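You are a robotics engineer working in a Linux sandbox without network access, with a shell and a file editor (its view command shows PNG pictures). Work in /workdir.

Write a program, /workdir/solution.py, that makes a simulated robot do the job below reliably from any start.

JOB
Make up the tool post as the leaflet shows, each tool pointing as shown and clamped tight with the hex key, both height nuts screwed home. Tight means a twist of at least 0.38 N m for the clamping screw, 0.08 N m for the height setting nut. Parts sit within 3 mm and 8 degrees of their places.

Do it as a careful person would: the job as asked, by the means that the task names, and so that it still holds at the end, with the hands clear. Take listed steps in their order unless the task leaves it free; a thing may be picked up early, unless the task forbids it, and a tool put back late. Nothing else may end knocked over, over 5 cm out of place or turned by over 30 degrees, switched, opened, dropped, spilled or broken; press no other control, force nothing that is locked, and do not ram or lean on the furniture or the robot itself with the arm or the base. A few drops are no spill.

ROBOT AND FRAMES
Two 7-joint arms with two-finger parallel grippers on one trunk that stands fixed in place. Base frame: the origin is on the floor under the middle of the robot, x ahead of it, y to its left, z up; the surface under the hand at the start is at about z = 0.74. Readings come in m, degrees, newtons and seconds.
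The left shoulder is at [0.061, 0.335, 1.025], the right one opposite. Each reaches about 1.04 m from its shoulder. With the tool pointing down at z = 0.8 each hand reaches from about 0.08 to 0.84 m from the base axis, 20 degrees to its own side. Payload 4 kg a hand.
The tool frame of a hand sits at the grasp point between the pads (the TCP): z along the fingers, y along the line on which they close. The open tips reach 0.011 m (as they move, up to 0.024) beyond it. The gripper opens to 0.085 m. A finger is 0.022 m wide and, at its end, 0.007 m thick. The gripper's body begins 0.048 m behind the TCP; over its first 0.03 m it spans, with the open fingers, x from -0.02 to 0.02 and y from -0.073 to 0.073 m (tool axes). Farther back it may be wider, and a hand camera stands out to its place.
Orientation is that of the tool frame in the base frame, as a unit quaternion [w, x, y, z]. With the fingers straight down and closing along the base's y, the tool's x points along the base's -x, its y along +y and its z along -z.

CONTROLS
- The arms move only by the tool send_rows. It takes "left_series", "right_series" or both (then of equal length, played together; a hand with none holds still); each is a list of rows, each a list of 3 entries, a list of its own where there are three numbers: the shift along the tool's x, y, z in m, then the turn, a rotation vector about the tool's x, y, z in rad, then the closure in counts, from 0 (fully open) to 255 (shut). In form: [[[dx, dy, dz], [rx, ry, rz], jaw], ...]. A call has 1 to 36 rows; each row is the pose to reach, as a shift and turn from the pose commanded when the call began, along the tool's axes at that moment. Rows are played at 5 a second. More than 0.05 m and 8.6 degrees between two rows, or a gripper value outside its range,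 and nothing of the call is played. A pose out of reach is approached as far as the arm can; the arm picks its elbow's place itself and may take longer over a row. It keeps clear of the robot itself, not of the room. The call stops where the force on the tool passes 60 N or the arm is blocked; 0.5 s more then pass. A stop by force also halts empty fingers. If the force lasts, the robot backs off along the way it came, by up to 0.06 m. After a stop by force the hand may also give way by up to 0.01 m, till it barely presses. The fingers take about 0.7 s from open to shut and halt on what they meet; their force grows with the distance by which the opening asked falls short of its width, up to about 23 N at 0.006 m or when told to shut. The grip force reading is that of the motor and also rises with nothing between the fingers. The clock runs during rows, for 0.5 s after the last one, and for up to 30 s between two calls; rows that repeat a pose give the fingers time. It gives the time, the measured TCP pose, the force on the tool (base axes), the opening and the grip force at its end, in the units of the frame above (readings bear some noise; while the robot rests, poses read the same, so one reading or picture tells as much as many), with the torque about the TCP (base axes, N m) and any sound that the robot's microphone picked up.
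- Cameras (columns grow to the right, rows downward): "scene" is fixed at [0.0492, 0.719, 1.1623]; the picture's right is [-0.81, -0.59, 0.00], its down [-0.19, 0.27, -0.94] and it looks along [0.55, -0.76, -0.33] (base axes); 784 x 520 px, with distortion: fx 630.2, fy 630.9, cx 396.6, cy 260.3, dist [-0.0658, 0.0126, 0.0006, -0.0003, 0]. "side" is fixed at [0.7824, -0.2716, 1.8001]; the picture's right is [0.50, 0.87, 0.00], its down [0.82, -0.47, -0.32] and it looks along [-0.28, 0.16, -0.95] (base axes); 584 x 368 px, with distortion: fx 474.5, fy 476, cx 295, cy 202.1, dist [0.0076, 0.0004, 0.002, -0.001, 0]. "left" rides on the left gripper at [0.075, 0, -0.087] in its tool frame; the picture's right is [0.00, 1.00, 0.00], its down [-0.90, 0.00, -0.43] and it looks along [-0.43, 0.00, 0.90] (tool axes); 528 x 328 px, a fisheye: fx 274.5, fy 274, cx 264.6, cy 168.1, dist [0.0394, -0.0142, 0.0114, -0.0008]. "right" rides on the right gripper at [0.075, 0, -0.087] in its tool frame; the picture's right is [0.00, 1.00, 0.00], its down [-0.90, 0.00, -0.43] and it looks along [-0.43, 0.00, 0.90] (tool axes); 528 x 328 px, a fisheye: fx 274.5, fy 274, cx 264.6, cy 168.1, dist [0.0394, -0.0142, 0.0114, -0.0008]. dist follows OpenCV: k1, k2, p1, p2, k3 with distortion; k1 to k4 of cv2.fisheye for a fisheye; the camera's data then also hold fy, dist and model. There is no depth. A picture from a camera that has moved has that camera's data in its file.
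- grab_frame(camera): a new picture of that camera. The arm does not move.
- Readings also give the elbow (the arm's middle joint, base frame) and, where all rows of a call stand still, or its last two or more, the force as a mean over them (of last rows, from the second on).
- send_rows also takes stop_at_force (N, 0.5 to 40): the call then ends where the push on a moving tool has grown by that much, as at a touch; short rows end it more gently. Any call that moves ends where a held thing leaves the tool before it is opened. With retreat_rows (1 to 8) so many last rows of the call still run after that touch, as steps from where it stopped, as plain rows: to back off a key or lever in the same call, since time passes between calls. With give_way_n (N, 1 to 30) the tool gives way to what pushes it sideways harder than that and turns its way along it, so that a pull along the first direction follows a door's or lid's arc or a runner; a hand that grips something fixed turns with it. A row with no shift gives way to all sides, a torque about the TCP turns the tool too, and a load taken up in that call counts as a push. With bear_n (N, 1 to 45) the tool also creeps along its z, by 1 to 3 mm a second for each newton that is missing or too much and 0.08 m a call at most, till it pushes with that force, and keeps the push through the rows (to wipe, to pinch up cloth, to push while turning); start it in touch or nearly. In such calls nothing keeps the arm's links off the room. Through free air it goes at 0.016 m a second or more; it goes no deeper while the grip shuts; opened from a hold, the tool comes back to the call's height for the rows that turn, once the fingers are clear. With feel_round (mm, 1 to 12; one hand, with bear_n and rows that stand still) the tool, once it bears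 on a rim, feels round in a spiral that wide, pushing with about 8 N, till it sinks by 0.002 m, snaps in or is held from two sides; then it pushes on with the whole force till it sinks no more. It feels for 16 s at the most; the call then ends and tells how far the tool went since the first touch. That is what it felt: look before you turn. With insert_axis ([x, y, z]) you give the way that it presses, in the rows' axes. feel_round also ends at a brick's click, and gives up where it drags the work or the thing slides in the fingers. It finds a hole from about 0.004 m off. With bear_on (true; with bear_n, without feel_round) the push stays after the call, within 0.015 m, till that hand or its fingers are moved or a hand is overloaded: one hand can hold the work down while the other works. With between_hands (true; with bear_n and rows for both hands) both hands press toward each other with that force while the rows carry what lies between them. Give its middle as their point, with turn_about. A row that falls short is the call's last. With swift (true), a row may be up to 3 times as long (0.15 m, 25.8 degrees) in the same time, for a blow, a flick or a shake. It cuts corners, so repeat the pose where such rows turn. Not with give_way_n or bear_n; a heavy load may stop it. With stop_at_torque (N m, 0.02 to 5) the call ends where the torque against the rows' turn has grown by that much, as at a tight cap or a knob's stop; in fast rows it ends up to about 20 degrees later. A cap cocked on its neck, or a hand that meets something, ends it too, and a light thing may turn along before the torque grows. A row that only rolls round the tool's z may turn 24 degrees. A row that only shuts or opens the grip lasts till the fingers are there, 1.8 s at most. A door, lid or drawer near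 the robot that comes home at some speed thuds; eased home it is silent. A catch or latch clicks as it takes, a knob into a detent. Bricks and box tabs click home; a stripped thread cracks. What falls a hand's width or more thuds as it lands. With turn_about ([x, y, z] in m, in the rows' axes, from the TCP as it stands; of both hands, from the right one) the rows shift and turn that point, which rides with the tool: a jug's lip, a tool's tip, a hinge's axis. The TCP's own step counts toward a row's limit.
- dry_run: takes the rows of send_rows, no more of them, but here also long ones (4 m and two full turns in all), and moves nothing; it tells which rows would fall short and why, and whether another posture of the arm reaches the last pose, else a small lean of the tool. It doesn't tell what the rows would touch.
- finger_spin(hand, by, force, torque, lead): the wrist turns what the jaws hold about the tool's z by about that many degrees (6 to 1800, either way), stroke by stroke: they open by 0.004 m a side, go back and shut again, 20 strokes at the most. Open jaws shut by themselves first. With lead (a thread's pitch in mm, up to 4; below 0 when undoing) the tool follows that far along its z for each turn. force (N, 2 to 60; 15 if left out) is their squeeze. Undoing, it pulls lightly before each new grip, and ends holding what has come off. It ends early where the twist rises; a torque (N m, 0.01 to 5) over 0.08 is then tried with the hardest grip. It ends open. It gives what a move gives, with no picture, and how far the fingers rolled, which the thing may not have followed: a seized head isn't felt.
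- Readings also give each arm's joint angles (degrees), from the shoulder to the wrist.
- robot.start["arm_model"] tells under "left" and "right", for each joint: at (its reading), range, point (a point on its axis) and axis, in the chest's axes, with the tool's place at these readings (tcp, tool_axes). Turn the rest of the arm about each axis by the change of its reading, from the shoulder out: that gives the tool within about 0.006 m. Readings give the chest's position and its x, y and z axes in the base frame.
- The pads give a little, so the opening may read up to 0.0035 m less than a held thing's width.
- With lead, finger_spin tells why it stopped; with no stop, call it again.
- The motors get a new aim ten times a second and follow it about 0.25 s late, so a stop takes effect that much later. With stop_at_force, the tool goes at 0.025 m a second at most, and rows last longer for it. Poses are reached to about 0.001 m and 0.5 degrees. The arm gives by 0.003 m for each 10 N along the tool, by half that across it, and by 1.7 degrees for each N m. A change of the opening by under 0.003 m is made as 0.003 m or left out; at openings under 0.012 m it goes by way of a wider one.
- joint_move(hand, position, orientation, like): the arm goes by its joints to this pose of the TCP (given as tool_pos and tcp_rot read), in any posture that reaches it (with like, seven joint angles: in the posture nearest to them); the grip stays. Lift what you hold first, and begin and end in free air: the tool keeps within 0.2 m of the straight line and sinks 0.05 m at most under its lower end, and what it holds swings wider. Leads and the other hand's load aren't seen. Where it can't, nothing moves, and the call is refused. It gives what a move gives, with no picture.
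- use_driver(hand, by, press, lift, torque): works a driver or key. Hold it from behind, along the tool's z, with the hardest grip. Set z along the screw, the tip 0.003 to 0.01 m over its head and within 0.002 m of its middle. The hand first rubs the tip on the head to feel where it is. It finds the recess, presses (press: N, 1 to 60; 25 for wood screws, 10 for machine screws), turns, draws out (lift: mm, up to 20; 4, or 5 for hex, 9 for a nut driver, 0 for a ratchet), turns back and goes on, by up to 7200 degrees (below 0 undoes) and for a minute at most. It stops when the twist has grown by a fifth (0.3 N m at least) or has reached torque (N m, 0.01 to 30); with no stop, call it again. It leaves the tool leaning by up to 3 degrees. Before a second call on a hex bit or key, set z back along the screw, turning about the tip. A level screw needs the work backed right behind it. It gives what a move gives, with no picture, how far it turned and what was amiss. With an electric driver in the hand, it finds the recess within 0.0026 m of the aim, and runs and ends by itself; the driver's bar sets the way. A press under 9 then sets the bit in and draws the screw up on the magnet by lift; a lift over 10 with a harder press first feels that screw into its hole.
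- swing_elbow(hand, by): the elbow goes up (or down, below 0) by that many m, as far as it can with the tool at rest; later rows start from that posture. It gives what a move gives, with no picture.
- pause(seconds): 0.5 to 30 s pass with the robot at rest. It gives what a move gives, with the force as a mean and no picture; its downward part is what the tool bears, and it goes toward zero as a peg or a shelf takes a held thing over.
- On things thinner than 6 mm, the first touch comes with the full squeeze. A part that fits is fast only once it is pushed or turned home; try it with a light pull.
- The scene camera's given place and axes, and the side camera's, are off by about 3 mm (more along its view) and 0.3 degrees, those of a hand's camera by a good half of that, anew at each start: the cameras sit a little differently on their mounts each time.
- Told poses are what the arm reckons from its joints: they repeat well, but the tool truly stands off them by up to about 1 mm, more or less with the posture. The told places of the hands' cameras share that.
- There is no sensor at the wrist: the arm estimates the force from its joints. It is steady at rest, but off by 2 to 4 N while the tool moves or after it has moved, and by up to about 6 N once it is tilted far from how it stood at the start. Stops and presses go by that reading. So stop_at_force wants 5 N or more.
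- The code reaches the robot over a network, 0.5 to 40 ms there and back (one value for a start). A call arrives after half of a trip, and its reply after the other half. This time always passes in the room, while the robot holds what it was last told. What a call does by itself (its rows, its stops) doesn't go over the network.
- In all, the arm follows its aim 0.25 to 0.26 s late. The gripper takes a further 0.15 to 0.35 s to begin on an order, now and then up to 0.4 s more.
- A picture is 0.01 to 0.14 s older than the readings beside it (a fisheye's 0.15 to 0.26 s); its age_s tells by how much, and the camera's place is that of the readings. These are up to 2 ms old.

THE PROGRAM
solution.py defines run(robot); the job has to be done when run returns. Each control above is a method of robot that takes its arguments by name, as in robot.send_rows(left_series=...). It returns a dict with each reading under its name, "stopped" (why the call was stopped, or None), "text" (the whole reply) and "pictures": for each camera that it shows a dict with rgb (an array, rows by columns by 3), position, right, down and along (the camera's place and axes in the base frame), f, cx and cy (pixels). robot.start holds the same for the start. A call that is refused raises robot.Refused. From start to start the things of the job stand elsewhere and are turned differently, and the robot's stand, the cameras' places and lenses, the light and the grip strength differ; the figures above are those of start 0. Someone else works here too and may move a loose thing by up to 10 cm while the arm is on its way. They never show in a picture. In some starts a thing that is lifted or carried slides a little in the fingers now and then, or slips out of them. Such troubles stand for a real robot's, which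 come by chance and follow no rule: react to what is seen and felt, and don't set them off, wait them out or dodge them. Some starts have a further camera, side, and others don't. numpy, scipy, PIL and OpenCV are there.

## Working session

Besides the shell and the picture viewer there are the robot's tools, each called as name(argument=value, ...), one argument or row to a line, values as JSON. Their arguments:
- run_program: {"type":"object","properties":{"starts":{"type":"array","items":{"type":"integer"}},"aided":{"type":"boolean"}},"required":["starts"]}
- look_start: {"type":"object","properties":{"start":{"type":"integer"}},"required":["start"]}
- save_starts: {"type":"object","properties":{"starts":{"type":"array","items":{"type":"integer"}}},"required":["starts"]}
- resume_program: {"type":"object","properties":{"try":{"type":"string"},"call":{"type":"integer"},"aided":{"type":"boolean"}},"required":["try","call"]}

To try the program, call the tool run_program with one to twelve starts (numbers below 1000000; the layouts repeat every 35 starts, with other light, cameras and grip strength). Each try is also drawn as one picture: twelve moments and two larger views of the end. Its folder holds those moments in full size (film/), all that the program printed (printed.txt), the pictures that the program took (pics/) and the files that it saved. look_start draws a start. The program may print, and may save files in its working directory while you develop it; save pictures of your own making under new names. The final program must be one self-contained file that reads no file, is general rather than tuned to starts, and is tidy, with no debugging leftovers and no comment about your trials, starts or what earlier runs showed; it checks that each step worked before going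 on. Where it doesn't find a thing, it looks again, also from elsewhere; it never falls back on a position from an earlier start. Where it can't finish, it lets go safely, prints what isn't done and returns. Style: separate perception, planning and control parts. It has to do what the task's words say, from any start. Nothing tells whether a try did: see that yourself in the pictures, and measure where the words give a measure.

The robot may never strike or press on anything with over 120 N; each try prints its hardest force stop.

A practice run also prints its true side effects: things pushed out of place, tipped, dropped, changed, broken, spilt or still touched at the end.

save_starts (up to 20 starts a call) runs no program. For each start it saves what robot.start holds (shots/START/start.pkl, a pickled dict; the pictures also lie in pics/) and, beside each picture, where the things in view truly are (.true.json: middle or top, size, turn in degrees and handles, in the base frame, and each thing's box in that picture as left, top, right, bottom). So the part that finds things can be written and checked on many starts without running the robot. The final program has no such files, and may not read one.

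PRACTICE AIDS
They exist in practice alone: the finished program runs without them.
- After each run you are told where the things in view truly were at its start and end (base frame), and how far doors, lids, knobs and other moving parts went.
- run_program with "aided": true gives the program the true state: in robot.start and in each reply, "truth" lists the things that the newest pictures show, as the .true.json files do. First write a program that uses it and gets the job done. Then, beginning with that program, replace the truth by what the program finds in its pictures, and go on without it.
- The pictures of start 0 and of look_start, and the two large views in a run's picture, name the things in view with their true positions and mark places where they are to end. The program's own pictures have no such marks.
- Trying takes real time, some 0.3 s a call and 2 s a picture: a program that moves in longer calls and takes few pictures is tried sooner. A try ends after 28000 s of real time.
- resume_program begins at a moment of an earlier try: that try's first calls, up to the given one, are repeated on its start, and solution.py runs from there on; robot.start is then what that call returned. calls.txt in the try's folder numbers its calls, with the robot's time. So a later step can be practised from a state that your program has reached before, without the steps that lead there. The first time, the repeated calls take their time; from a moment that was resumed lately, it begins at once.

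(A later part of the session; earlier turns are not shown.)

```bash
cd /workdir; cat src/4*.py
```

```text
# ======================================================================================================
# Planning
# ======================================================================================================

DOWN = np.diag([-1.0, 1.0, -1.0])
CAMERA = pose([0.075, 0, -0.087], frame([-0.43, 0, 0.903], [-0.903, 0, -0.43]))


class Reach:
    """What an arm can reach with its elbow up."""

    def __init__(self, model, chest):
        points, tool_z = np.array(model['point']), np.array(model['tool_axes'][2])
        self.shoulder = chest + points[1]
        self.upper, self.fore = np.linalg.norm(points[3] - points[1]), np.linalg.norm(points[5] - points[3])
        self.hand = np.linalg.norm(np.array(model['tcp']) - points[5])
        self.roll_sign = np.sign(np.dot(model['axis'][6], tool_z))

    def posture(self, poses):
        """Distance from shoulder to wrist, bend of the wrist and roll of the last joint, for poses of the tool."""
        T = np.asarray(poses)
        z = T[..., :3, 2]
        span = T[..., :3, 3] - self.hand * z - self.shoulder
        length = np.linalg.norm(span, axis=-1, keepdims=True)
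        along = span / length
        a = (self.upper ** 2 - self.fore ** 2 + length ** 2) / (2 * length)
        elbow = a * along + np.sqrt((self.upper ** 2 - a ** 2).clip(0)) * unit(Z - along * along[..., 2:])
        forearm = unit(span - elbow)
        hinge = np.cross(z, forearm)
        bend = np.degrees(np.arccos((forearm * z).sum(-1).clip(-1, 1)))
        roll = np.degrees(np.arctan2((hinge * T[..., :3, 0]).sum(-1), (hinge * T[..., :3, 1]).sum(-1)))
        return length[..., 0], bend, roll

    def strain(self, poses, roll=None):
        """0 for an easy pose, growing towards the arm's limits, infinite beyond them."""
        length, bend, own_roll = self.posture(poses)
        roll = own_roll if roll is None else roll
        slack = self.upper + self.fore - length
        nearness = np.array([(0.06 - slack) / 0.052, (0.45 - length) / 0.13, (bend - 95) / 17, (45 - bend) / 27,
                             (abs(roll) - 110) / 58]).clip(0)
        return np.where(nearness.max(0) > 1, np.inf, (nearness ** 2).sum(0))

    def line(self, start, goal, roll, step=0.045, turn=8.0):
        """Poses on a straight way, rolling the way round that the last joint (now at `roll`) allows."""
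        leans = [swing(-Z, T[:3, 2]) for T in (start, goal)]
        yaws = [heading(-(spin(-lean) @ T[:3, 0])) for lean, T in zip(leans, (start, goal))]
        short = wrap(yaws[1] - yaws[0])
        best = None
        for by in (short, short - math.copysign(360, short)):
            sweep = abs(by) + math.degrees(np.linalg.norm(leans[1] - leans[0]))
            n = max(1, math.ceil(np.linalg.norm(goal[:3, 3] - start[:3, 3]) / step), math.ceil(sweep / turn))
            poses = [pose(start[:3, 3] + t * (goal - start)[:3, 3],
                          spin(leans[0] + t * (leans[1] - leans[0])) @ rot(Z, yaws[0] + t * by) @ DOWN)
                     for t in np.arange(n + 1) / n]
            rolls = np.unwrap(np.r_[roll, self.posture(poses)[2]], period=360)[1:]
            if best is None or abs(rolls[-1]) < abs(best[1][-1]):
                best = poses[1:], rolls[1:]
            if abs(rolls[-1]) < 180:
                break
        return best


def camera_pose(target, azimuth, dip, distance):
    """Tool pose whose camera looks at the target, facing that azimuth and dipped so far below the level."""
    along = rot(Z, azimuth) @ rot(Y, dip)
    return pose(np.asarray(target) - distance * along[:, 0], frame(along[:, 0], along[:, 2])) @ inverse(CAMERA)




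SLACK = 0.007    # by how much the fingers open beyond a part's width, at the least


@functools.cache
def hand_points(width):
    """Points on the fingers and on the rest of the hand, in the tool frame, at an opening in whole millimetres."""
    shape = hand_shape(width)
    fingers = np.vstack([np.vstack([s.skin(0.0025), s.edges(0.001)[0]]) for s in shape.solids[:4]])
    return fingers, shape.skin[shape.skin[:, 2] < (tip_reach(width) - 33) * MM]


class Terrain:
    """How high things stand over each spot of the bench, plain and widened by some margins."""

    ORIGIN, SIZE, MARGINS = np.array([0.15, -0.75]), (1000, 1500), (1, 3, 6, 12)

    def __init__(self, bodies, bench):
        self.bench = bench
        self.top = np.full(self.SIZE, bench, np.float32)
        for body in bodies:
            for solid in body.shape.solids:
                self._raise(solid, body.T)
        self.wide = {m: cv2.dilate(self.top, cv2.getStructuringElement(cv2.MORPH_ELLIPSE, (2 * m + 1,) * 2))
                     for m in self.MARGINS}

    def _raise(self, solid, T):
        cells = (apply(T, solid.corners)[:, :2] - self.ORIGIN) / MM
        (x0, y0), (x1, y1) = np.clip([cells.min(0), cells.max(0) + 2], 0, self.SIZE).astype(int)
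        planes = solid.planes @ inverse(T)
        slope = np.where(abs(planes[:, 2]) < 1e-4, 1e-4, planes[:, 2])
        spots = np.stack(np.meshgrid(np.arange(x0, x1), np.arange(y0, y1), indexing='ij'), -1) * MM + self.ORIGIN
        heights = -(spots @ planes[:, :2].T + planes[:, 3]) / slope
        top, bottom = heights[..., slope > 0].min(-1), heights[..., slope < 0].max(-1)
        self.top[x0:x1, y0:y1] = np.maximum(self.top[x0:x1, y0:y1], np.where(top > bottom, top, 0))

    def gap(self, points, margin):
        """How far the lowest of the points is above the things within so many millimetres of it."""
        i, j = np.round((points[..., :2] - self.ORIGIN) / MM).astype(int).reshape(-1, 2).T
        return (points[..., 2].ravel() - self.wide[margin].take(i * self.SIZE[1] + j, mode='clip')).min()

    def crowding(self, T, *widths):
        """0 if the hand stands free at these openings, more as things come near, infinite if it would touch them."""
        fingers, hand = (apply(T, np.vstack(p)) for p in zip(*[hand_points(round(w / MM)) for w in widths]))
        if self.gap(fingers, 1) < 0.0006 or self.gap(hand, 3) < 0.003:
            return np.inf
        return (2.0 * (self.gap(fingers, 3) < 0.0006) + 0.5 * (self.gap(fingers, 6) < 0.0006)
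                + 2.0 * (self.gap(hand, 6) < 0.005) + 0.5 * (self.gap(hand, 12) < 0.01))

    def free_spots(self, low, high, radius, count):
        """Level spots well apart, on the bench or on a board, with at least so much room about them."""
        (x0, y0), (x1, y1) = np.clip((np.array([low[:2], high[:2]]) - self.ORIGIN) / MM, 0, self.SIZE).astype(int)
        top, spots = self.top[x0:x1, y0:y1], []
        room = np.max([cv2.distanceTransform(np.pad(abs(top - self.bench - floor * MM) < MM, 1).astype(np.uint8),
                                             cv2.DIST_L2, 5)[1:-1, 1:-1] for floor in (0, BOARD_TOP)], 0) * MM
        while len(spots) < count and room.max() > radius:
            i, j = np.unravel_index(room.argmax(), room.shape)
            spots.append(np.r_[self.ORIGIN + np.array([x0 + i, y0 + j]) * MM, top[i, j]])
            cv2.circle(room, (int(j), int(i)), 90, 0, -1)
        return spots


def load_of(arm):
    """Points on the hand and on what it holds, in the tool frame."""
    return np.vstack([thin(np.vstack(hand_points(round(arm.width / MM))), 0.008),
                      apply(arm.grip, arm.held.shape.skin) if arm.held else np.zeros((0, 3))])


def plan_route(arm, goal, terrain):
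    """Legs that take the hand and its load up, over and down to the goal; None if there is no such way."""
    load = load_of(arm)
    far = np.linalg.norm((goal - arm.T)[:2, 3]) > 0.06 or np.abs(goal - arm.T)[:3, :3].max() > 0.5
    home = pose([0.42, arm.sign * 0.24, 1.0], rot(Z, arm.sign * 150) @ DOWN)

    def above(T, lowest):
        T = shifted(T, max(0.0, lowest - apply(T, load)[:, 2].min()) * Z)
        for _ in range(8):
            if arm.reach.posture(T)[0] > arm.reach.upper + arm.reach.fore - 0.009:
                T = shifted(T, 0.003 * unit((arm.reach.shoulder - T[:3, 3]) * [1, 1, 0]))
        return T

    for detour, height in itertools.product((False, True), (0.08, 0.11, 0.14, 0.18) if far else (0, 0.04, 0.08, 0.11, 0.14)):
        stops = [above(arm.T, terrain.bench + height), *[home] * detour, above(goal, terrain.bench + height)]
        roll, clear = arm.roll, True
        for a, b in zip(stops, stops[1:]):
            poses, rolls = arm.reach.line(a, b, roll, 0.015, 8)
            roll = rolls[-1]
            lengths, bends, _ = arm.reach.posture(poses)
            clear = (clear and lengths.max() < arm.reach.upper + arm.reach.fore - 0.004 and bends.max() < 117
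                     and terrain.gap(np.array([apply(T, load) for T in [a, *poses]]), 12) > 0.012)
        if clear:
            return [*stops, goal]
    return None


class Grasp:
    """A way to hold a part: the tool's pose in the part's frame, the opening, and how poor a hold it is.

    The point of the part lies `aside` from the middle of the pads and `depth` behind their tips. A grasp that can bring
    the part to its place has a `lead`: the shift from that place at which the fingers must let go.
    """

    def __init__(self, point, closing, approach, width, aside, depth, cost, lead):
        R = frame(approach, closing)
        self.point, self.width, self.cost = np.array(point) * MM, width * MM, cost
        self.T = pose(self.point - MM * (aside * R[:, 0] + (tip_reach(width) - depth) * R[:, 2]), R)
        self.lead = None if lead is None else pose(np.array(lead) * MM)


def pinches(point, closing, approach, width, pads, cost=0.0, lead=None):
    """Grasps at one point, with the hand either way round. Each of the pads is (pitch, aside, depth)."""
    return [Grasp(point, sign * closing, rot(closing, pitch) @ approach, width, sign * aside, depth,
                  cost + (pitch / 70) ** 2 + 0.4 * max(0.0, 5.5 - depth), lead)
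            for pitch, aside, depth in pads for sign in BOTH]


def either_way(*pads):
    return [(sign * pitch, sign * aside, depth) for pitch, aside, depth in pads for sign in BOTH]


GRASPS = {
    PLUNGERS: [*pinches((-5, 0, 8), Y, -Z, 15.8, [(0, -6, 6.3)], lead=(-12, 0, 0)),
               *pinches((0, 0, 11), Y, -Z, 15.8, [(0, 0, 8), (20, 0, 5.5), (35, 3, 5.5)]),
               *pinches((3, 0, 11), Y, -Z, 15.8, [(45, 0, 4)]),
               *pinches((5, 0, 8), Y, -X, 15.8, [(0, 0, 8)]),
               *pinches((0, 0, 11), X, -Z, 19.8, [(0, 0, 8), (25, 0, 5)])],
    SPINDLES: [*pinches((0, 0, 41), Y, -Z, 13.9, [(0, 0, 6), (20, -3, 6)], lead=(0, 0, 2)),
               *pinches((0, 0, 38.5), Y, -Z, 13.9, [(67, -6.5, 5), (82, -6, 8)], lead=(0, 0, 4)),
               *pinches((0, 0, 30), Y, -Z, 21.4, [(37, 4, 6), (52, 4, 6)], 2.0, lead=(0, 0, 4)),
               *pinches((0, 0, 14), Y, Z, 13.9, [(0, 0, 6), (-50, -3, 4), (-98, 0, 6)], 1.0),
               *pinches((0, 0, 22), Z, -X, 43.3, [(0, 0, 7)], 1.5)],
    HOLDERS: [*[grasp for yaw, cost in ((0, 0.0), (45, 0.7), (90, 0.7), (135, 0.7)) for grasp in pinches(
                  (STUD_X, 0, 49), level(yaw), -Z, 7.3, [(0, 0, 6.5), *either_way((18, 0, 6))], cost, lead=(0, 0, 8))],
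              *[grasp for s in BOTH for grasp in (
                  *pinches((0, s * 27, 26), X, -Z, 35, [(0, 0, 14), (-s * 45, 0, 12)], 2.0),
                  *pinches((0, s * 30, 19), X, -s * Y, 35, [(0, 0, 14)], 2.0),
                  *[g for t in BOTH for g in pinches((t * 7, s * 27, 19), Z, -t * X, 37.5, [(0, 0, 12), (s * t * 45, 0, 12)], 2.0)])]],
    TOOLS: [*pinches((38, 0, 7), Y, -Z, 11.8, [(0, 0, 5.5), (-15, 2, 3.7)], lead=(15, 0, 1.3)),
            *pinches((44, 0, 7), Y, -Z, 11.8, [(15, 2, 3.5)], lead=(8, 0, 1.3)),
            *pinches((-48, 0, 7), Y, -Z, 11.8, [(0, 0, 5.5)], 0.3, lead=(-22, 0, 1.1)),
            *pinches((-48, 0, 7), Y, -Z, 11.8, [(-15, -2, 3.5)], 0.3, lead=(-17, 0, 1.1)),
            *[grasp for roll in (0, 90, 180, 270) for x in (-35, -3, 28) for grasp in pinches(
                np.array([x, 0, 6]) + rot(X, roll) @ Z, rot(X, roll) @ Y, rot(X, roll) @ -Z, 11.9,
                [(0, 0, 5.5), *either_way((25, 7, 4.2))], abs(x) / 60)]],
    SCREWS: [*pinches((0, 0, 26), Y, -Z, 13, [(0, 0, 5)], lead=(0, 0, 0)),
             *pinches((0, 0, 24), Y, -Z, 13, [(37, 7, 3.9), (52, 6, 3.6), (67, 3, 3.7), (82, -1, 5.5)], lead=(0, 0, 1)),
             *pinches((0, 0, 8), Y, Z, 7.5, [(0, 0, 5), (-50, -8, 2.5)], 1.0),
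             *pinches((0, 0, 14), Z, -X, 28, [(0, 0, 4)], 1.5)],
    NUTS: [*pinches((0, 0, 26), Y, -Z, 21.8, [(0, 0, 7)], lead=(0, 0, 0)),
           *pinches((0, 0, 25), Y, -Z, 21.8, [(20, 2, 6), (38, 4, 7), (53, 4, 7), (68, 3, 7), (98, 0, 8)]),
           *pinches((0, 0, 2), Y, Z, 29.5, [(0, 0, 8), (-40, -3, 7)], 1.0),
           *pinches((0, 0, 15.5), Z, -X, 31, [(0, 0, 8)], 1.5)],
    KEYS: [Grasp((0, 0, 91.7), -Y, X, 6, 0, 15, 0.0, (0, 0, 0)),
           *[grasp for s in BOTH for z, cost in ((32, 0.0), (18, 0.7)) for grasp in (
               *pinches((0, 0, z), X, s * Y, 6.9, [(0, 0, 6), *either_way((25, 3, 5))], cost),
               *pinches((0, 0, z), X, s * Y, 6.9, [(0, 0, 2)], cost))]]}

# The ways in which a part may be put down between two grasps.
RESTS = {PLUNGERS: [np.eye(3)], SPINDLES: [np.eye(3), rot(Y, -82)], TOOLS: [np.eye(3)], SCREWS: [rot(Y, -82)],
         HOLDERS: [np.eye(3), rot(X, 90), rot(X, -90)], NUTS: [np.eye(3), rot(Y, -98)], KEYS: []}

# The free room that each needs about its middle for that.
FOOTPRINTS = {PLUNGERS: 0.025, SPINDLES: 0.032, TOOLS: 0.058, SCREWS: 0.03, HOLDERS: 0.052, NUTS: 0.03, KEYS: 0.06}


def labellings(kind, T):
    """The poses that stand for the same lie of a part; those of a turned part start with its y axis level."""
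    if kind.tints is not SILVER:
        return T @ np.array(kind.twins)
    if kind.round or abs(T[2, 2]) < 0.8:
        T = T @ pose(rotation=rot(Z, heading(T[2, :3])))
    return T @ np.array([pose(rotation=rot(Z, a)) for a in range(0, 360, 30 if kind.round else 60)])


@functools.cache
def hands_apart(first, second):
    """Whether two hands can hold a part at once in these grasps, and each can come and go."""
    points = thin(np.vstack(hand_points(round(first.width / MM) + 14)), 0.006)
    shape = hand_shape(round(second.width / MM) + 14)
    return all(shape.depth(apply(pose(b * Z) @ inverse(second.T) @ first.T @ pose(-a * Z), points)).min() > 0.006
               for a, b in ((0, 0), (0.03, 0), (0, 0.03), (0.06, 0), (0, 0.06)))


def meeting(giver, first, taker, second, bench):
    """The cost of a hand-over, and the pose in the air at which the part goes most easily from one grasp to the other."""
    if not hands_apart(first, second):
        return np.inf, None
    across = giver.sign * (second.T - first.T)[:3, 2]
    middle = (first.T + second.T)[:3, 3] / 2
    angles = np.array(list(itertools.product(range(0, 360, 15), (0, -20, 20), (0, -25, 25))))
    rotations = Rotation.from_euler('yxz', angles, degrees=True).as_matrix() @ frame(Y, X) @ frame(across, [3, 5, 7]).T
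    poses = np.array([pose([x, 0, bench + 0.24] - R @ middle, R) for x in (0.4, 0.5) for R in rotations])
    costs = np.tile((angles[:, 1:] ** 2).sum(1) / 2000, 2)
    for arm, grasp in ((giver, first), (taker, second)):
        tools = poses @ grasp.T
        costs = costs + arm.reach.strain(tools) + arm.reach.strain(tools @ pose(-0.06 * Z))
        costs[(tools[:, 2, 2] > 0.05) | (arm.sign * tools[:, 1, 2] > -0.3)] = np.inf
    return costs.min(), poses[costs.argmin()]


class Goal:
    """Poses at any of which a part is wanted, and the grasps that may bring it there, with their leads."""

    def __init__(self, places, leads):
        self.places, self.leads = places, leads


def fitting_leads(kind):
    return {grasp: grasp.lead for grasp in GRASPS[kind] if grasp.lead is not None}


def resting_leads(kind):
    return dict.fromkeys(GRASPS[kind], np.eye(4))


def resting_places(kind, spots):
    return [shifted(resting(kind.shape, rot(Z, yaw) @ rotation, 0), spot)
            for spot in spots for rotation in RESTS[kind] for yaw in range(0, 360, 30)]


Step = collections.namedtuple('Step', 'action arm grasp T')


class Planner:
    """The cheapest chain of picking, putting down and handing over that takes a part to its goal.

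    The graph's nodes are holds (an arm and a grasp) and stands (the part's pose now, its places, and free spots). Its
    edges start with hopeful costs, and are checked for room only once a shortest path runs over them.
    """

    PUT, PASS = 5.0, 6.0

    def __init__(self, arms, terrain, part, goal, spots):
        self.terrain, self.kind, self.goal, self.failures = terrain, part.kind, goal, part.failures
        self.holds = [(arm, grasp) for arm in arms for grasp in GRASPS[part.kind]]
        self.stands = [part.T, *goal.places, *resting_places(part.kind, spots)]
        self.first_spot = 1 + len(goal.places)
        self.twins = np.array([labellings(part.kind, T) for T in self.stands])
        self.twins[1:self.first_spot] = np.array(goal.places)[:, None]
        self.strains = np.array([self._strains(arm, grasp) for arm, grasp in self.holds])
        holder = next((arm for arm in arms if arm.held is part), None)
        self.source = self.holds.index((holder, holder.grasp)) if holder else len(self.holds)
        self.checked = {}

    def _tools(self, grasp, stand):
        lead = self.goal.leads.get(grasp, np.eye(4)) if 0 < stand < self.first_spot else np.eye(4)
        return self.twins[stand] @ lead @ grasp.T

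    def _strains(self, arm, grasp):
        tools = self.twins @ grasp.T
        tools[1:self.first_spot] = [self._tools(grasp, stand) for stand in range(1, self.first_spot)]
        possible = (tools[..., 2, 2] < -0.1) & (abs(tools[..., 2, 1]) < 0.55)
        possible[1:self.first_spot, 1:] = False
        possible[1:self.first_spot] &= grasp in self.goal.leads
        possible[self.first_spot:] &= tools[self.first_spot:, :, 2, 2] < -0.45
        strains = np.full(possible.shape, np.inf)
        strains[possible] = arm.reach.strain(tools[possible]) + 2 * abs(tools[possible][:, 2, 1])
        return strains

    def _check_stand(self, hold, stand):
        grasp, tools, best = self.holds[hold][1], self._tools(self.holds[hold][1], stand), (np.inf, None)
        for twin in np.argsort(self.strains[hold, stand]):
            if self.strains[hold, stand, twin] < best[0]:
                cost = self.strains[hold, stand, twin] + self.terrain.crowding(tools[twin], grasp.width, grasp.width + SLACK)
                best = min(best, (cost, self.twins[stand, twin]), key=lambda item: item[0])
        return best

    def _may_pass(self, first, second):
        return (first[0] is not second[0] and np.linalg.norm(first[1].point - second[1].point) > 0.04
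                and first[1].T[:3, 2] @ second[1].T[:3, 2] < 0.6 and self.kind in (TOOLS, KEYS))

    def solve(self):
        """The cost and the steps; an infinite cost and no steps if there is no way."""
        n, m = len(self.holds), len(self.stands)
        tolls, extras = np.full((2, n + m, n + m), np.inf)
        tolls[n:, :n] = [0.01 + grasp.cost + 3 * self.failures[grasp] for _, grasp in self.holds]
        tolls[n + 1:n + self.first_spot] = np.inf
        tolls[:n, n + 1:] = np.where(np.arange(1, m) < self.first_spot, 0.01, self.PUT)
        tolls[:n, :n] = [[self.PASS + b[1].cost if self._may_pass(a, b) else np.inf for b in self.holds] for a in self.holds]
        extras[:n, n:], extras[n:, :n], extras[:n, :n] = self.strains.min(2), self.strains.min(2).T, 0
        for hold, stand in np.argwhere(np.isfinite(extras[:n, n:n + self.first_spot])):
            self._check(hold, n + stand, extras)
        for _ in range(1500):
            costs, before = csgraph.dijkstra(csgraph.csgraph_from_dense(tolls + extras, null_value=np.inf),
                                             indices=self.source, return_predecessors=True)
            path = [n + 1 + costs[n + 1:n + self.first_spot].argmin()]
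            if np.isinf(costs[path[0]]):
                break
            while path[0] != self.source:
                path.insert(0, before[path[0]])
            edges = list(zip(path, path[1:]))
            if not sum(self._check(*sorted(edge), extras) for edge in edges):
                return costs[path[-1]], [self._step(*edge) for edge in edges]
        return np.inf, []

    def _check(self, hold, other, extras):
        """Find the true cost of an edge; tells whether that was still to do."""
        if (hold, other) in self.checked:
            return False
        n = len(self.holds)
        cost, self.checked[hold, other] = (self._check_stand(hold, other - n) if other >= n else
                                           meeting(*self.holds[hold], *self.holds[other], self.terrain.bench))
        extras[hold, other] = extras[other, hold] = cost
        return True

    def _step(self, source, target):
        n = len(self.holds)
        action = 'pick' if source >= n else 'pass' if target < n else 'place' if target < n + self.first_spot else 'put'
        return Step(action, *self.holds[target if target < n else source], self.checked[tuple(sorted((source, target)))])
```

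```bash
cd /workdir; cat src/60*.py src/70*.py src/72*.py
```

```text
# ======================================================================================================
# Control
# ======================================================================================================

SHUT = 255


class Trouble(Exception):
    """A step did not go as planned; it may be tried again after a new look."""


class Missing(Trouble):
    """A part is not where it was last seen, or has left the fingers."""

    def __init__(self, part):
        super().__init__(f'a {part.kind.name} is not where it should be')
        self.part = part


def jaw_for(width):
    return int(np.clip(round((0.0853 - width) / 0.000335), 0, SHUT))


class Arm:
    """One arm with its gripper and camera. Every move starts from the measured pose."""

    def __init__(self, robot, side, readings):
        self.robot, self.side, self.readings = robot, side, readings
        self.sign = 1 if side == 'left' else -1
        self.reach = Reach(robot.start['arm_model'][side], np.array(robot.start['chest position']))
        self.mount = np.eye(4)
        self.jaw = jaw_for(self.width)
        self.held = None          # the part in the fingers
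        self.grasp = None         # the way it is held
        self.grip = None          # its pose in the tool frame
        self.first_grip = None    # that pose as the fingers shut, or after the last slide

    def reading(self, name):
        return self.readings[f'{self.side}_{name}']

    @property
    def T(self):
        w, x, y, z = self.reading('tcp_rot')
        return pose(self.reading('tool_pos'), Rotation.from_quat([x, y, z, w]).as_matrix())

    @property
    def width(self):
        return self.reading('width')

    @property
    def force(self):
        return np.array(self.reading('force'))

    @property
    def roll(self):
        return self.reach.roll_sign * self.reading('joint angles')[6]

    def distance(self, T):
        return np.linalg.norm((self.T - T)[:3, 3])

    def carrying(self, T):
        """The pose of the tool that puts the held part at T."""
        return T @ inverse(self.grip)

    def call(self, control, **arguments):
        try:
            reply = getattr(self.robot, control)(**arguments)
        except self.robot.Refused as refusal:
            raise Trouble(f'{control} was refused: {refusal}') from None
        self.readings.update(reply)
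        if self.held:
            self.held.T = self.T @ self.grip
            if self.width < 0.4 * self.grasp.width or 'left the tool' in (reply['stopped'] or ''):
                part, self.held = self.held, None
                raise Missing(part)
        return reply

    def rows(self, poses):
        back = inverse(self.T)
        return [[(back @ T)[:3, 3].tolist(), rotvec((back @ T)[:3, :3]).tolist(), self.jaw] for T in poses]

    def play(self, poses, **options):
        """Run through the poses; tells why the arm was stopped, if it was."""
        for first in range(0, len(poses), 36):
            if first and self.distance(poses[first - 1]) > 0.004:
                return 'the arm fell short'
            stopped = self.call('send_rows', **{f'{self.side}_series': self.rows(poses[first:first + 36])}, **options)['stopped']
            if stopped:
                return stopped
        return None

    def glide(self, goal, step=0.045, turn=7.5, rest=0, **options):
        return self.play(self.reach.line(self.T, goal, self.roll, step, turn)[0] + [goal] * rest, **options)

    def move(self, shift, step=0.01, **options):
        return self.glide(shifted(self.T, shift), step, **options)

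    def push(self, goal, force, step=0.004):
        """Move on to a pose until something firm resists; gives the distance that is left."""
        left = np.inf
        for _ in range(4):
            stopped = self.glide(goal, step, 2, stop_at_force=force)
            before, left = left, self.distance(goal)
            if not stopped or left > before - MM:
                break
        return left

    def travel(self, goal, terrain):
        """Go to a pose by a free way, and come to rest there."""
        route = plan_route(self, goal, terrain)
        if route is None:
            raise Trouble('there is no free way for the hand')
        for stop in route:
            if (np.abs(stop - self.T).max() > 0.002 or stop is goal) and self.glide(stop, rest=2 * (stop is goal)):
                raise Trouble('the hand met something on its way')
        if self.distance(goal) > 0.004 or np.abs(self.T - goal)[:3, :3].max() > 0.04:
            raise Trouble('the hand did not get to its place')

    def set_jaw(self, jaw):
        self.jaw = jaw
        self.call('send_rows', **{f'{self.side}_series': [[[0, 0, 0], [0, 0, 0], jaw]]})

    def take(self, part, grasp):
        """Shut the fingers on a part; tells whether they have met something of its width."""
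        self.set_jaw(SHUT)
        if -0.0035 < self.width - grasp.width < 0.0028:
            self.held, self.grasp = part, grasp
            self.grip = self.first_grip = inverse(self.T) @ part.T
        return self.held is part

    def release(self, slack=SLACK):
        self.held = None
        self.set_jaw(jaw_for(self.width + slack))

    def twirl(self, degrees, **options):
        """Turn what is between the fingers, stroke by stroke; tells why that stopped, if it did."""
        self.held = None
        stopped = self.call('finger_spin', hand=self.side, by=degrees, **options)['stopped']
        self.jaw = jaw_for(self.width)
        return stopped

    def view(self, picture):
        view = View(picture, self.mount, [Body(finger_screen(round(self.width / MM)), self.T)])
        view.arm = self
        return view

    def look(self):
        return self.view(self.robot.grab_frame(camera=self.side)['pictures'][self.side])


SEEN = 0.42    # a picture shows at least this share of the edges of a thing that is there


class Scout:
    """Both arms and what they know: moving about freely, and looking for things."""

    def __init__(self, robot):
        readings = dict(robot.start)
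        self.robot, self.arms = robot, [Arm(robot, side, readings) for side in ('left', 'right')]
        self.world = World(BENCH)

    def other(self, arm):
        return self.arms[arm is self.arms[0]]

    def arm_near(self, point):
        return self.arms[bool(point[1] < 0)]

    def terrain(self, but=()):
        return Terrain(self.world.obstacles([*but, *(arm.held for arm in self.arms)]), BENCH)

    def park(self, arm):
        stand = pose([0.33, arm.sign * 0.45, 1.03], rot(Z, arm.sign * 130) @ DOWN)
        if np.abs(arm.T - stand).max() > 0.02:
            arm.travel(stand, self.terrain())

    def go(self, arm, goal):
        """Bring one hand to a pose, with the other out of its way."""
        self.park(self.other(arm))
        arm.travel(goal, self.terrain())

    def view_from(self, arm, choices):
        """A picture from the easiest of some poses, given with their costs; None if none is within reach."""
        terrain = self.terrain()
        costs = arm.reach.strain([T for T, _ in choices]) + [cost for _, cost in choices]
        for k in np.argsort(costs)[:np.isfinite(costs).sum()]:
            T = choices[k][0]
            if terrain.gap(apply(T, load_of(arm)), 12) > 0.015 and plan_route(arm, T, terrain):
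                self.go(arm, T)
                return arm.look()
        return None

    def close_views(self, arm, target, count, distance=0.17, facing=None):
        """Pictures of one spot from places well apart; with `facing`, from that side of it."""
        poses = [(camera_pose(target, azimuth, dip, distance), abs(dip - 68) / 60)
                 for azimuth in range(0, 360, 20) for dip in (45, 55, 65, 75, 90, 105, 120)]
        if facing is not None:
            poses = [(T, cost + 6 * max(0.0, 0.6 + (T @ CAMERA)[:3, 2] @ facing)) for T, cost in poses]
        views = []
        for _ in range(count):
            turns = abs(arm.reach.posture([T for T, _ in poses])[2] - arm.roll) / 400
            repeats = [sum(3 * max(0, 1 - np.linalg.norm((T @ CAMERA)[:3, 3] - view.eye) / 0.09) for view in views)
                       for T, _ in poses]
            view = self.view_from(arm, [(T, cost + turn + repeat) for (T, cost), turn, repeat in zip(poses, turns, repeats)])
            views += [view] if view else []
        return views

    def overhead_views(self, arm, spots, height):
        views = [self.view_from(arm, [(camera_pose([x, y, BENCH], azimuth, dip, height), abs(dip - 90) / 30 + (azimuth != 180))
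                                      for azimuth in (180, 90, 270, 0) for dip in (60, 75, 90, 100, 110, 120)])
                 for x, y in spots]
        return [view for view in views if view]

    def sweep(self, arm, middle, height=0.28):
        """Pictures from above of the arm's half of the bench."""
        ys = [middle[1] + arm.sign * (0.065 + 0.13 * k) for k in range(4)]
        return self.overhead_views(arm, [(middle[0] - 0.15 + 0.03 * (-1) ** k, y) for k, y in enumerate(ys[::-1])]
                                   + [(middle[0] + 0.05 - 0.03 * (-1) ** k, y) for k, y in enumerate(ys)], height)

    def survey(self):
        """Find the block, the cameras' true seats, the fixtures and the loose parts."""
        world = self.world = World(BENCH)
        pictures = [View(picture) for picture in self.robot.start['pictures'].values()]
        middle = spot_block(pictures, BENCH)
        if middle is None:
            middle = spot_block([view for arm in self.arms for view in self.overhead_views(
                arm, [(x, arm.sign * 0.1) for x in (0.5, 0.62)], 0.42)], BENCH)
        if middle is None:
            raise Trouble('the block is not to be seen')
        middle += 0.012 * X
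        world.block, world.leaflet = Body(BLOCK, pose(middle)), Body(LEAFLET, pose(middle + 0.1 * X))
        views, rounds = [], []
        for arm in self.arms:
            arm.mount = np.eye(4)
            views += self.sweep(arm, middle)
            rounds.append([self.view_from(arm, [
                (camera_pose(middle + 0.06 * Z, azimuth + aside, dip, 0.2), abs(aside) / 100 + abs(dip - 70) / 100)
                for dip in (65, 75, 85, 95, 105) for aside in (0, -20, 20)]) for azimuth in (70, 140, 220, 290)])
        if not world.find_block(views, middle):
            raise Trouble('the block is not to be seen')
        for arm, round_ in zip(self.arms, rounds):
            own = [view for view in views if view.arm is arm]
            arm.mount = calibrate(world.block, [view for view in round_ if view] + best_views(own, world.block, 2))
            for view in own:
                view.T = view.told @ arm.mount
        world.home = world.block.T
        world.find_fixtures(views)
        world.parts = world.find_parts(world.lacking(), views, *world.bounds())
        note('survey', {k.name: n for k, n in world.lacking().items() if n}, len(world.fixtures), world.block.T[:3, 3] / MM)

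    def search_near(self, kind, point, radius):
        """Look for a part about a point of the bench; tells whether one was found."""
        spots = [point + radius / 2 * level(a) for a in (45, 135, 225, 315)]
        views = self.overhead_views(self.arm_near(point), [spot[:2] for spot in spots], 0.16 + radius / 2)
        views += self.close_views(self.arm_near(point), np.r_[point[:2], BENCH], 2, 0.16 + radius / 2)
        found = self.world.find_parts({kind: 1}, views, point - radius, point + radius)
        self.world.parts += found
        note('search near', kind.name, point, [(p.middle, p.match) for p in found])
        return bool(found)

    def search_all(self, shift):
        """Look over the whole bench again, from places shifted so far, for the parts that are lacking."""
        world = self.world
        views = [view for arm in self.arms for view in self.sweep(arm, world.home[:3, 3] + shift, 0.23)]
        world.parts = [part for part in world.parts if part.seat or any(arm.held is part for arm in self.arms)
                       or agreement(part, best_views(views, part, 4, world.bodies([part])), world.bodies([part]))[0] > 0.3]
        found = world.find_parts(world.lacking(), views, *world.bounds())
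        world.parts += found
        note('search all', [(p.kind.name, p.middle, p.match) for p in found], {k.name: n for k, n in world.lacking().items() if n})

    def inspect(self, arm, part):
        views = self.close_views(arm, part.middle, 2)
        before = part.middle
        refine(part, views, self.world.bodies([part]), BENCH)
        note('inspect', part.kind.name, (part.middle - before) / MM, part.match, view=views[0], bodies=[part])
        if part.match < SEEN:
            raise Missing(part)
        part.views = views

    def sight(self, view):
        """Take the block's place afresh from a picture by the hand that is to work on it."""
        before = self.world.block.T
        found = self.world.track_block(view)
        note('block', (self.world.block.T - before)[:3, 3] / MM, self.world.block.match, view=view, bodies=[self.world.block, *self.world.parts])
        if not found:
            self.find_block_again(self.world.block.T[:3, 3])
            raise Trouble('the block was not where it had been')

    def find_block_again(self, point):
        arm = self.arm_near(point)
        views = self.overhead_views(arm, [(point + [x, y, 0])[:2] for x in (-0.09, 0) for y in (-0.06, 0.06)], 0.3)
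        point = spot_block(views, BENCH)
        if point is None or not self.world.find_block(views, point):
            raise Trouble('the block is not to be seen')


class Porter(Scout):
    """Fetching parts: picking, putting down, and handing over."""

    def gauge(self, arm, view=None):
        """Measure how the part sits in the fingers, and notice if it has slid."""
        part, view = arm.held, view or arm.look()
        others = self.world.bodies([part])
        best = gauge_grip(part, arm.T, arm.grasp, arm.first_grip, view, others)
        if best.match < 0.55:
            slid = max((gauge_grip(part, arm.T, arm.grasp, grip, view, others)
                        for grip in slid_grips(arm.T, arm.grasp, arm.first_grip)), key=lambda fit: fit.match)
            if slid.match > best.match + 0.1:
                best, arm.first_grip = slid, inverse(arm.T) @ slid.T
        change = inverse(arm.T) @ best.T @ inverse(arm.grip)
        note('gauge', (apply(change, apply(arm.grip, part.shape.middle)) - apply(arm.grip, part.shape.middle)) / MM, np.degrees(rotvec(change[:3, :3])), best.match, view=view, bodies=[best])
        part.T, part.match, arm.grip = best.T, best.match, inverse(arm.T) @ best.T

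    def pick(self, arm, part, grasp):
        terrain, goal = self.terrain([part]), part.T @ grasp.T
        slack = min((0.016, 0.011, SLACK), key=lambda s: terrain.crowding(goal, grasp.width, grasp.width + s))
        up = unit(Z - goal[2, 1] * goal[:3, 1])
        arm.jaw = jaw_for(grasp.width + slack)
        part.failures[grasp] += 1
        self.go(arm, shifted(goal, 0.035 * up))
        view, others = arm.look(), self.world.bodies([part])
        views, part.views = [view, *part.views], []
        refine(part, views, others, BENCH)
        note('hover', (part.T @ grasp.T - goal)[:3, 3] / MM, part.match, agreement(part, [view], others)[0], view=view, bodies=[part])
        if agreement(part, [view], others)[0] < 0.85 * SEEN:
            raise Missing(part)
        if arm.push(part.T @ grasp.T, 12, step=0.02) > 0.002 or not arm.take(part, grasp):
            arm.set_jaw(jaw_for(grasp.width + slack))
            arm.move(0.04 * up)
            raise Trouble(f'the fingers did not get hold of the {part.kind.name}')
        note('took', arm.width / MM, grasp.width / MM, arm.reading('grasp_force'))
        arm.play([shifted(arm.T, z * MM * Z) for z in (2, 5, 9, 13, 17, 22, 28, 38, 50, 50, 50)])
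        self.gauge(arm)
        part.failures[grasp] -= 1

    def put_down(self, arm, T):
        self.go(arm, arm.carrying(shifted(T, 0.025 * Z)))
        self.gauge(arm)
        arm.glide(arm.carrying(shifted(T, 0.006 * Z)), step=0.01)
        arm.push(arm.carrying(shifted(T, -0.5 * MM * Z)), 6, step=0.002)
        arm.held.T = T
        arm.release()
        arm.play([shifted(arm.T, z * MM * Z) for z in (4, 10, 20, 40)])

    def hand_over(self, taker, grasp, T):
        giver = self.other(taker)
        part = giver.held
        self.go(giver, giver.carrying(T))
        self.gauge(giver)
        hand, goal = Body(hand_shape(round(giver.width / MM)), giver.T), part.T @ grasp.T
        aside = unit(np.cross(np.cross(goal[:3, 2], giver.T[:3, 2]), goal[:3, 2]))
        taker.jaw = jaw_for(grasp.width + 0.014)
        taker.travel(shifted(goal @ pose(-0.06 * Z), 0.045 * aside), self.terrain())
        views = [taker.look()]
        refit(part, views, 1.5, 1.5, [hand], (7, 5, 3, 1.5))
        taker.glide(part.T @ grasp.T @ pose(-0.045 * Z), step=0.02, rest=2)
        views.append(taker.look())
        refit(part, views, 1.5, 1.5, [hand], (4, 2.5, 1.5), slack=0.2)
        note('meet', (part.T @ grasp.T - goal)[:3, 3] / MM, part.match, view=views[0], bodies=[part, hand])
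        if part.match < SEEN or taker.push(part.T @ grasp.T, 12, step=0.02) > 0.002 or not taker.take(part, grasp):
            taker.set_jaw(jaw_for(grasp.width + 0.014))
            taker.glide(taker.T @ pose(-0.07 * Z), step=0.02)
            raise Trouble(f'the {part.kind.name} could not be handed over')
        note('took', taker.width / MM, grasp.width / MM, taker.force, giver.force)
        giver.release(0.014)
        giver.glide(giver.T @ pose(-0.07 * Z), step=0.02)
        self.gauge(taker)

    def free_spots(self, part, keep_clear=()):
        world = self.world
        terrain = Terrain([*world.obstacles([part]), *keep_clear], BENCH)
        middle = world.home[:3, 3]
        return terrain.free_spots([world.front, middle[1] - 0.48], middle + [0.1, 0.48, 0], FOOTPRINTS[part.kind], 10)

    def bring(self, part, goal):
        """Get a part into a grasp that can take it to its goal; gives that last step."""
        for _ in range(10):
            cost, steps = Planner(self.arms, self.terrain([part]), part, goal, self.free_spots(part)).solve()
            note('plan', part.kind.name, cost, steps=steps)
            if not steps:
                raise Trouble(f'there is no way to take hold of the {part.kind.name}')
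            action, arm, grasp, T = steps[0]
            if action == 'place':
                return steps[0]
            if action == 'pass':
                self.hand_over(arm, grasp, T)
            elif action == 'put':
                self.put_down(arm, T)
            elif part.views:
                part.T = T
                self.pick(arm, part, grasp)
            else:
                self.inspect(arm, part)
        raise Trouble(f'the {part.kind.name} did not get into the right grasp')

    def lay_aside(self, part, keep_clear=()):
        places = resting_places(part.kind, self.free_spots(part, keep_clear))
        step = self.bring(part, Goal(places, resting_leads(part.kind)))
        self.put_down(step.arm, step.T)

    def upright(self, arm, tips, width, yaws=range(0, 360, 15), but=()):
        """The easiest pose that has the fingers straight down with their tips at a point."""
        poses = [pose(tips + tip_reach(width / MM) * MM * Z, rot(Z, yaw) @ DOWN) for yaw in yaws]
        terrain = self.terrain(but)
        costs = arm.reach.strain(poses) + abs(arm.reach.posture(poses)[2] - arm.roll) / 400
        return poses[np.argmin(costs + [min(terrain.crowding(T, width), 9) for T in poses])]

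    def feel_height(self, arm, top, force=8):
        """Press the shut fingers on a spot; tells by how much it stands higher than it should."""
        goal = self.upright(arm, top + 0.014 * Z, 0)
        self.go(arm, goal)
        arm.set_jaw(SHUT)
        arm.push(shifted(goal, -0.019 * Z), force, step=0.003)
        error = arm.T[2, 3] - goal[2, 3] + 0.014
        note('height', error / MM, arm.force)
        arm.glide(goal, step=0.01)
        return error
```

```bash
cd /workdir; cat src/80*.py
```

```text
# ======================================================================================================
# The job
# ======================================================================================================

class Seat:
    """The place of a part in the block's frame, as the leaflet shows it; a turn by `period` degrees leaves it the same."""

    def __init__(self, kind, side, position, yaw=0, period=360):
        self.kind, self.side = kind, side
        self.poses = [pose(np.array(position) * MM, rot(Z, yaw + more)) for more in range(0, 360, period)]
        self.T = self.poses[0]
        row = '' if kind is not SCREWS else 'far ' if position[0] > 0 else 'near '
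        self.name = f'the {row}{"left" if side > 0 else "right"} {kind.name}'


SEATS = [*[Seat(PLUNGERS, side, (0, side * 41, 46), -90 * side) for side in BOTH],
         *[Seat(SPINDLES, side, (0, side * 21, 48), 30, 60) for side in BOTH],
         *[Seat(HOLDERS, side, (0, side * 60, 30.3), 90 * side) for side in BOTH],
         *[Seat(TOOLS, side, (side * 8, side * 67.3, 39), 90 - 90 * side) for side in BOTH],
         *[Seat(SCREWS, side, (x, side * 68.5, 52), 0, 30) for side in BOTH for x in (26, -26)],
         *[Seat(NUTS, side, (0, side * 56, 76.5), 0, 30) for side in BOTH]]

SCREW_SINK, NUT_SINK, THREAD = 0.0075, 0.0073, 1.25    # how far each runs down its thread; the pitch in millimetres


class Fitter(Porter):
    """Putting each kind of part in its seat."""

    def place(self, seat):
        return self.world.block.T @ seat.T

    def fetch(self, seat, leads=None, height=0.0):
        """Get hold of a part for a seat; gives the arm, and the pose in the block's frame that the part is to take."""
        loose = [part for part in self.world.parts if part.kind is seat.kind and not part.seat]
        if not loose:
            raise Missing(Part(seat.kind, np.full((4, 4), np.nan)))
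        part = min(loose, key=lambda p: np.linalg.norm(p.middle - self.place(seat)[:3, 3] - seat.side * 0.2 * Y)
                   - any(arm.held is p for arm in self.arms))
        block = self.world.block.T
        step = self.bring(part, Goal([shifted(block @ T, height * Z) for T in seat.poses], leads or fitting_leads(seat.kind)))
        return step.arm, shifted(inverse(block) @ step.T, -height * Z)

    def line_up(self, arm, T):
        """Bring the held part to a pose in the block's frame, and take a last look at both."""
        self.go(arm, arm.carrying(self.world.block.T @ T))
        view = arm.look()
        self.sight(view)
        self.gauge(arm, view)

    def insert(self, arm, T, out, mouth, depth, spiral, play=0.0015):
        """Slide the held part towards the pose T, against the direction `out` (both in the block's frame).

        It meets its hole at the distance `mouth` from there, and has to get to the distance `depth`.
        """
        self.line_up(arm, shifted(T, (mouth + 0.009) * out))
        place, out = self.world.block.T @ T, self.world.block.T[:3, :3] @ out
        start = arm.carrying(shifted(place, (mouth + 0.003) * out))
        arm.glide(start, step=0.005, rest=2)

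        def short():
            note('insert', (inverse(self.world.block.T) @ arm.held.T)[:3, 3] / MM, arm.force)
            return (arm.held.T - place)[:3, 3] @ out - depth

        arm.move(-short() * out, step=0.003, stop_at_force=7)
        for _ in range(2):
            if short() > play:
                arm.play([arm.T] * 10, bear_n=8, feel_round=spiral, insert_axis=(-out @ arm.T[:3, :3]).tolist())
            if short() > play:
                arm.push(shifted(arm.T, -short() * out), 10)
        if short() > play:
            arm.move((mouth + 0.009 - depth - short()) * out, step=0.004)
            raise Trouble(f'the {arm.held.kind.name} did not go in')

    def let_go(self, arm, seat, T, slack=SLACK):
        part = arm.held
        arm.release(slack)
        part.seat, part.T = seat, self.world.block.T @ T
        return part

    def examine(self, arm, part, shift_mm, facing=None):
        """Look at a fitted part; gives the view, and the part's shift from its seat in the block's frame."""
        views = self.close_views(arm, part.middle, 1, 0.16, facing)
        if not views:
            raise Trouble(f'the {part.kind.name} cannot be looked at')
        self.sight(views[0])
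        refit(part, views, shift_mm, 1, self.world.bodies([part]), (6, 4, 2.5, 1.5), slack=0.1)
        error = (inverse(self.world.block.T) @ part.T - part.seat.T)[:3, 3]
        note('examine', error / MM, part.match, view=views[0], bodies=[part, *self.world.bodies([part])])
        return views[0], error

    def fitted(self, seat):
        return next((part for part in self.world.parts if part.seat is seat), None)

    def fit_plunger(self, seat):
        out = seat.side * Y
        if not self.fitted(seat):
            arm, T = self.fetch(seat)
            self.insert(arm, T, out, 0.02, 0.012, 3, play=0.002)
            self.let_go(arm, seat, T)
            arm.move(self.world.block.T[:3, :3] @ out * 0.022)
        self.press_flush(self.fitted(seat))

    def press_flush(self, plunger):
        """Push a plunger home with the side of the shut fingers, and see that it fills its hole."""
        block, side = self.world.block.T, plunger.seat.side
        out, face = side * block[:3, 1], apply(block, np.array([0, side * 50.9, 48]) * MM)
        arm = self.arm_near(face)
        goal = self.upright(arm, face + 0.032 * out, 0, [heading(out), heading(-out)])
        self.go(arm, goal)
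        arm.set_jaw(SHUT)
        proud = arm.push(shifted(goal, -0.023 * out), 8) - 0.002
        note('flush', proud / MM, arm.force)
        arm.glide(goal, step=0.01)
        plunger.T = self.place(plunger.seat)
        view, _ = self.examine(arm, plunger, 0.3, out)
        warmth = view.sample(view.tint, view.project(apply(plunger.T, PLUNGER_FACE))[None])[0, :, 1].mean()
        note('warmth', warmth)
        if warmth < 0.25:
            raise Missing(plunger)
        if proud > 0.0015:
            raise Trouble('the plunger stands proud')

    def fit_spindle(self, seat):
        if not self.fitted(seat):
            arm, T = self.fetch(seat)
            self.insert(arm, T, Z, 0.0276, arm.grasp.lead[2, 3], 3, play=0.002)
            on_flats = arm.width < 0.0145
            self.let_go(arm, seat, T)
            arm.move(0.03 * Z)
        else:
            arm, on_flats = self.arm_near(self.place(seat)[:3, 3]), False
        spindle = self.fitted(seat)
        self.examine(arm, spindle, 1)
        if spindle.match < 0.3:
            raise Missing(spindle)
        if not on_flats:
            self.square_up(spindle)

    def square_up(self, spindle):
        """Feel for the flats of a spindle's head, and turn them as the leaflet shows."""
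        place = self.place(spindle.seat)
        arm = self.arm_near(place[:3, 3])
        arm.jaw = jaw_for(0.021)
        square = self.upright(arm, apply(place, 0.037 * Z), 0.021, [heading(place[:3, 0]) + a for a in range(0, 360, 60)], [spindle])
        self.go(arm, shifted(square, 0.02 * Z))
        arm.push(square, 10)
        for turn in (0, 16, -16, 30, 8, -8, 23, -23):
            arm.glide(turned(square, rot(Z, turn), square[:3, 3]))
            arm.set_jaw(SHUT)
            on_flats = 0.012 < arm.width < 0.0146
            note('square', turn, arm.width / MM)
            if on_flats:
                arm.glide(square, turn=4, rest=2)
            arm.set_jaw(jaw_for(0.021))
            if on_flats:
                break
        arm.move(0.02 * Z)
        if not on_flats:
            raise Trouble('the spindle could not be turned square')

    def fit_holder(self, seat):
        if not self.fitted(seat):
            arm, T = self.fetch(seat)
            self.insert(arm, T, Z, 0.0457, 0.006, 3, play=0.003)
            self.let_go(arm, seat, T, 0.01)
            arm.move(0.02 * Z)
        stud = apply(self.place(seat), np.array([STUD_X, 0, 55]) * MM)
        height = self.feel_height(self.arm_near(stud), stud, 12)
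        if height < -0.003:
            raise Missing(self.fitted(seat))
        if height > 0.002:
            raise Trouble('the holder has not slid home')

    def fit_tool(self, seat):
        if not self.fitted(seat):
            self.slot_tool(seat)
        tool = self.fitted(seat)
        arm = self.arm_near(tool.middle)
        for _ in range(3):
            self.nudge_tool(arm, tool)
            _, error = self.examine(arm, tool, (3, 1.5, 0.3), -self.world.block.T[:3, 0])
            if tool.match < 0.3:
                raise Missing(tool)
            if np.linalg.norm(error) < 0.002:
                return
        raise Trouble('the tool does not lie in its place')

    def slot_tool(self, seat):
        """Swing a tool sideways into its slot, held by the end that faces the robot; that end goes in first."""
        end = -seat.side
        arm, T = self.fetch(seat, {g: lead for g, lead in fitting_leads(TOOLS).items() if g.point[0] * end > 0})
        lead = arm.grasp.lead
        pivot = (0.042 * end - 0.008 - lead[0, 3]) * X

        def aside(out, yaw, rise=0.0):
            return T @ shifted(lead @ turned(np.eye(4), rot(Z, -end * yaw), pivot), [0, out, rise])

        self.line_up(arm, aside(0.022, 8))
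        block, width = self.world.block.T, arm.width
        for rise in (0, MM, -MM):
            way = [arm.carrying(block @ aside(out * MM, yaw, rise)) for out, yaw in ((17.5, 8), (8, 8), (0, 0))]
            arm.glide(way[0], step=0.005, rest=2)
            left = arm.push(way[1], 7) < 0.002 and arm.push(way[2], 7)
            note('slot', rise, left, (inverse(block) @ arm.held.T)[:3, 3] / MM, arm.width / MM, arm.force)
            if left is not False and left < 0.0016 and arm.width < width + 0.0005:
                self.let_go(arm, seat, T @ pose(lead[0, 3] * X))
                arm.move(0.035 * Z)
                return
            arm.glide(way[0], step=0.005)
        arm.glide(arm.carrying(block @ aside(0.022, 8)))
        raise Trouble('the tool did not go into its slot')

    def nudge_tool(self, arm, tool):
        """Push a tool along its slot, away from the robot, until it sticks out as far as it should."""
        block, seat = self.world.block.T, tool.seat
        near_end = np.array([-46 if seat.side > 0 else -60.5, seat.side * 70.5, 44]) * MM
        behind = max(0.0, (seat.T - inverse(block) @ tool.T)[0, 3])
        edge = pose(near_end, rot(Y, -10) @ DOWN) @ pose(np.array([11, 0, -tip_reach(0)]) * MM)
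        poses = [block @ edge, block @ edge @ pose(np.array([-22, 0, 0]) * MM, rot(Z, 180))]
        goal, back = min(poses, key=arm.reach.strain), -(behind + 0.006) * block[:3, 0]
        arm.jaw = SHUT
        self.go(arm, shifted(goal, back + 0.02 * Z))
        arm.push(shifted(goal, back), 10, step=0.01)
        arm.push(goal, 10)
        arm.move(-0.006 * block[:3, 0] + 0.003 * Z)
        arm.move(0.02 * Z)
        tool.T = self.place(seat)

    def fit_screw(self, seat):
        top = apply(self.place(seat), 0.028 * Z)
        if self.fitted(seat):
            arm, height = self.arm_near(top), None
        else:
            arm, T = self.fetch(seat, height=SCREW_SINK + MM)
            self.insert(arm, T, Z, 0.0157, SCREW_SINK - MM, 2.5, play=0.003)
            self.let_go(arm, seat, T)
            height = SCREW_SINK
        self.run_down(arm, self.fitted(seat), 0.028, 0.013, height, lead=1.0)

    def fit_nut(self, seat):
        top = apply(self.place(seat), 0.031 * Z)
        if self.fitted(seat):
            arm, height = self.arm_near(top), None
        else:
            arm, T = self.fetch(seat, height=NUT_SINK)
            self.start_nut(arm, T)
            self.let_go(arm, seat, T)
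            height = NUT_SINK - MM
        self.run_down(arm, self.fitted(seat), 0.031, 0.0218, height, lead=THREAD, torque=0.17)

    def start_nut(self, arm, T):
        """Set the held nut on its stud and turn it until the thread holds against a light pull."""
        self.line_up(arm, shifted(T, 0.02 * Z))
        place = self.world.block.T @ T
        for _ in range(3):
            goal = arm.carrying(shifted(place, (NUT_SINK + 0.005) * Z))
            arm.glide(goal, step=0.005)
            arm.play([turned(goal, rot(Z, turn), place[:3, 3]) for turn in np.linspace(0, arm.roll + 150, 36)[1:]])
            arm.move(-0.007 * Z, step=0.002, stop_at_force=6)
            start = arm.T
            arm.play([shifted(turned(start, rot(Z, -8 * k), place[:3, 3]), 1.3 * MM * max(0.0, 1 - k / 18) * level(50 * k))
                      for k in range(1, 37)], bear_n=5)
            seated, before = arm.T, arm.force
            arm.move(0.004 * Z, step=0.001, stop_at_force=7)
            rise = arm.T[2, 3] - seated[2, 3]
            note('nut', (inverse(self.world.block.T) @ seated @ arm.grip)[:3, 3] / MM, rise / MM, before, arm.force)
            if rise < 0.003:
                return
            arm.move(0.012 * Z)
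            self.gauge(arm)
        raise Trouble('the nut did not catch its thread')

    def run_down(self, arm, part, length, width, height, **options):
        """Spin a screw or a nut down with the fingers until it bears. `height` is how far it has to go, if known."""
        top = apply(self.place(part.seat), length * Z)
        for _ in range(4):
            stopped = None
            if height is not None:
                arm.jaw = jaw_for(width + SLACK)
                grip = self.upright(arm, top + max(height - 0.45 * width ** 2 / 0.013, -0.003) * Z, width + SLACK, but=[part])
                if angle(arm.T[:3, 2], -Z) > 5 or arm.distance(grip) > 0.004:
                    arm.move(0.02 * Z)
                    self.go(arm, shifted(grip, 0.02 * Z))
                    self.sight(arm.look())
                    top, before = apply(self.place(part.seat), length * Z), top
                    arm.push(shifted(grip, top - before), 8)
                stopped = arm.twirl(2880, **options)
                arm.move(0.02 * Z)
            height = self.feel_height(arm, top)
            if height < -0.003:
                raise Missing(part)
            if stopped and height < 0.0015:
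                return
        raise Trouble(f'the {part.kind.name} did not run down its thread')
```

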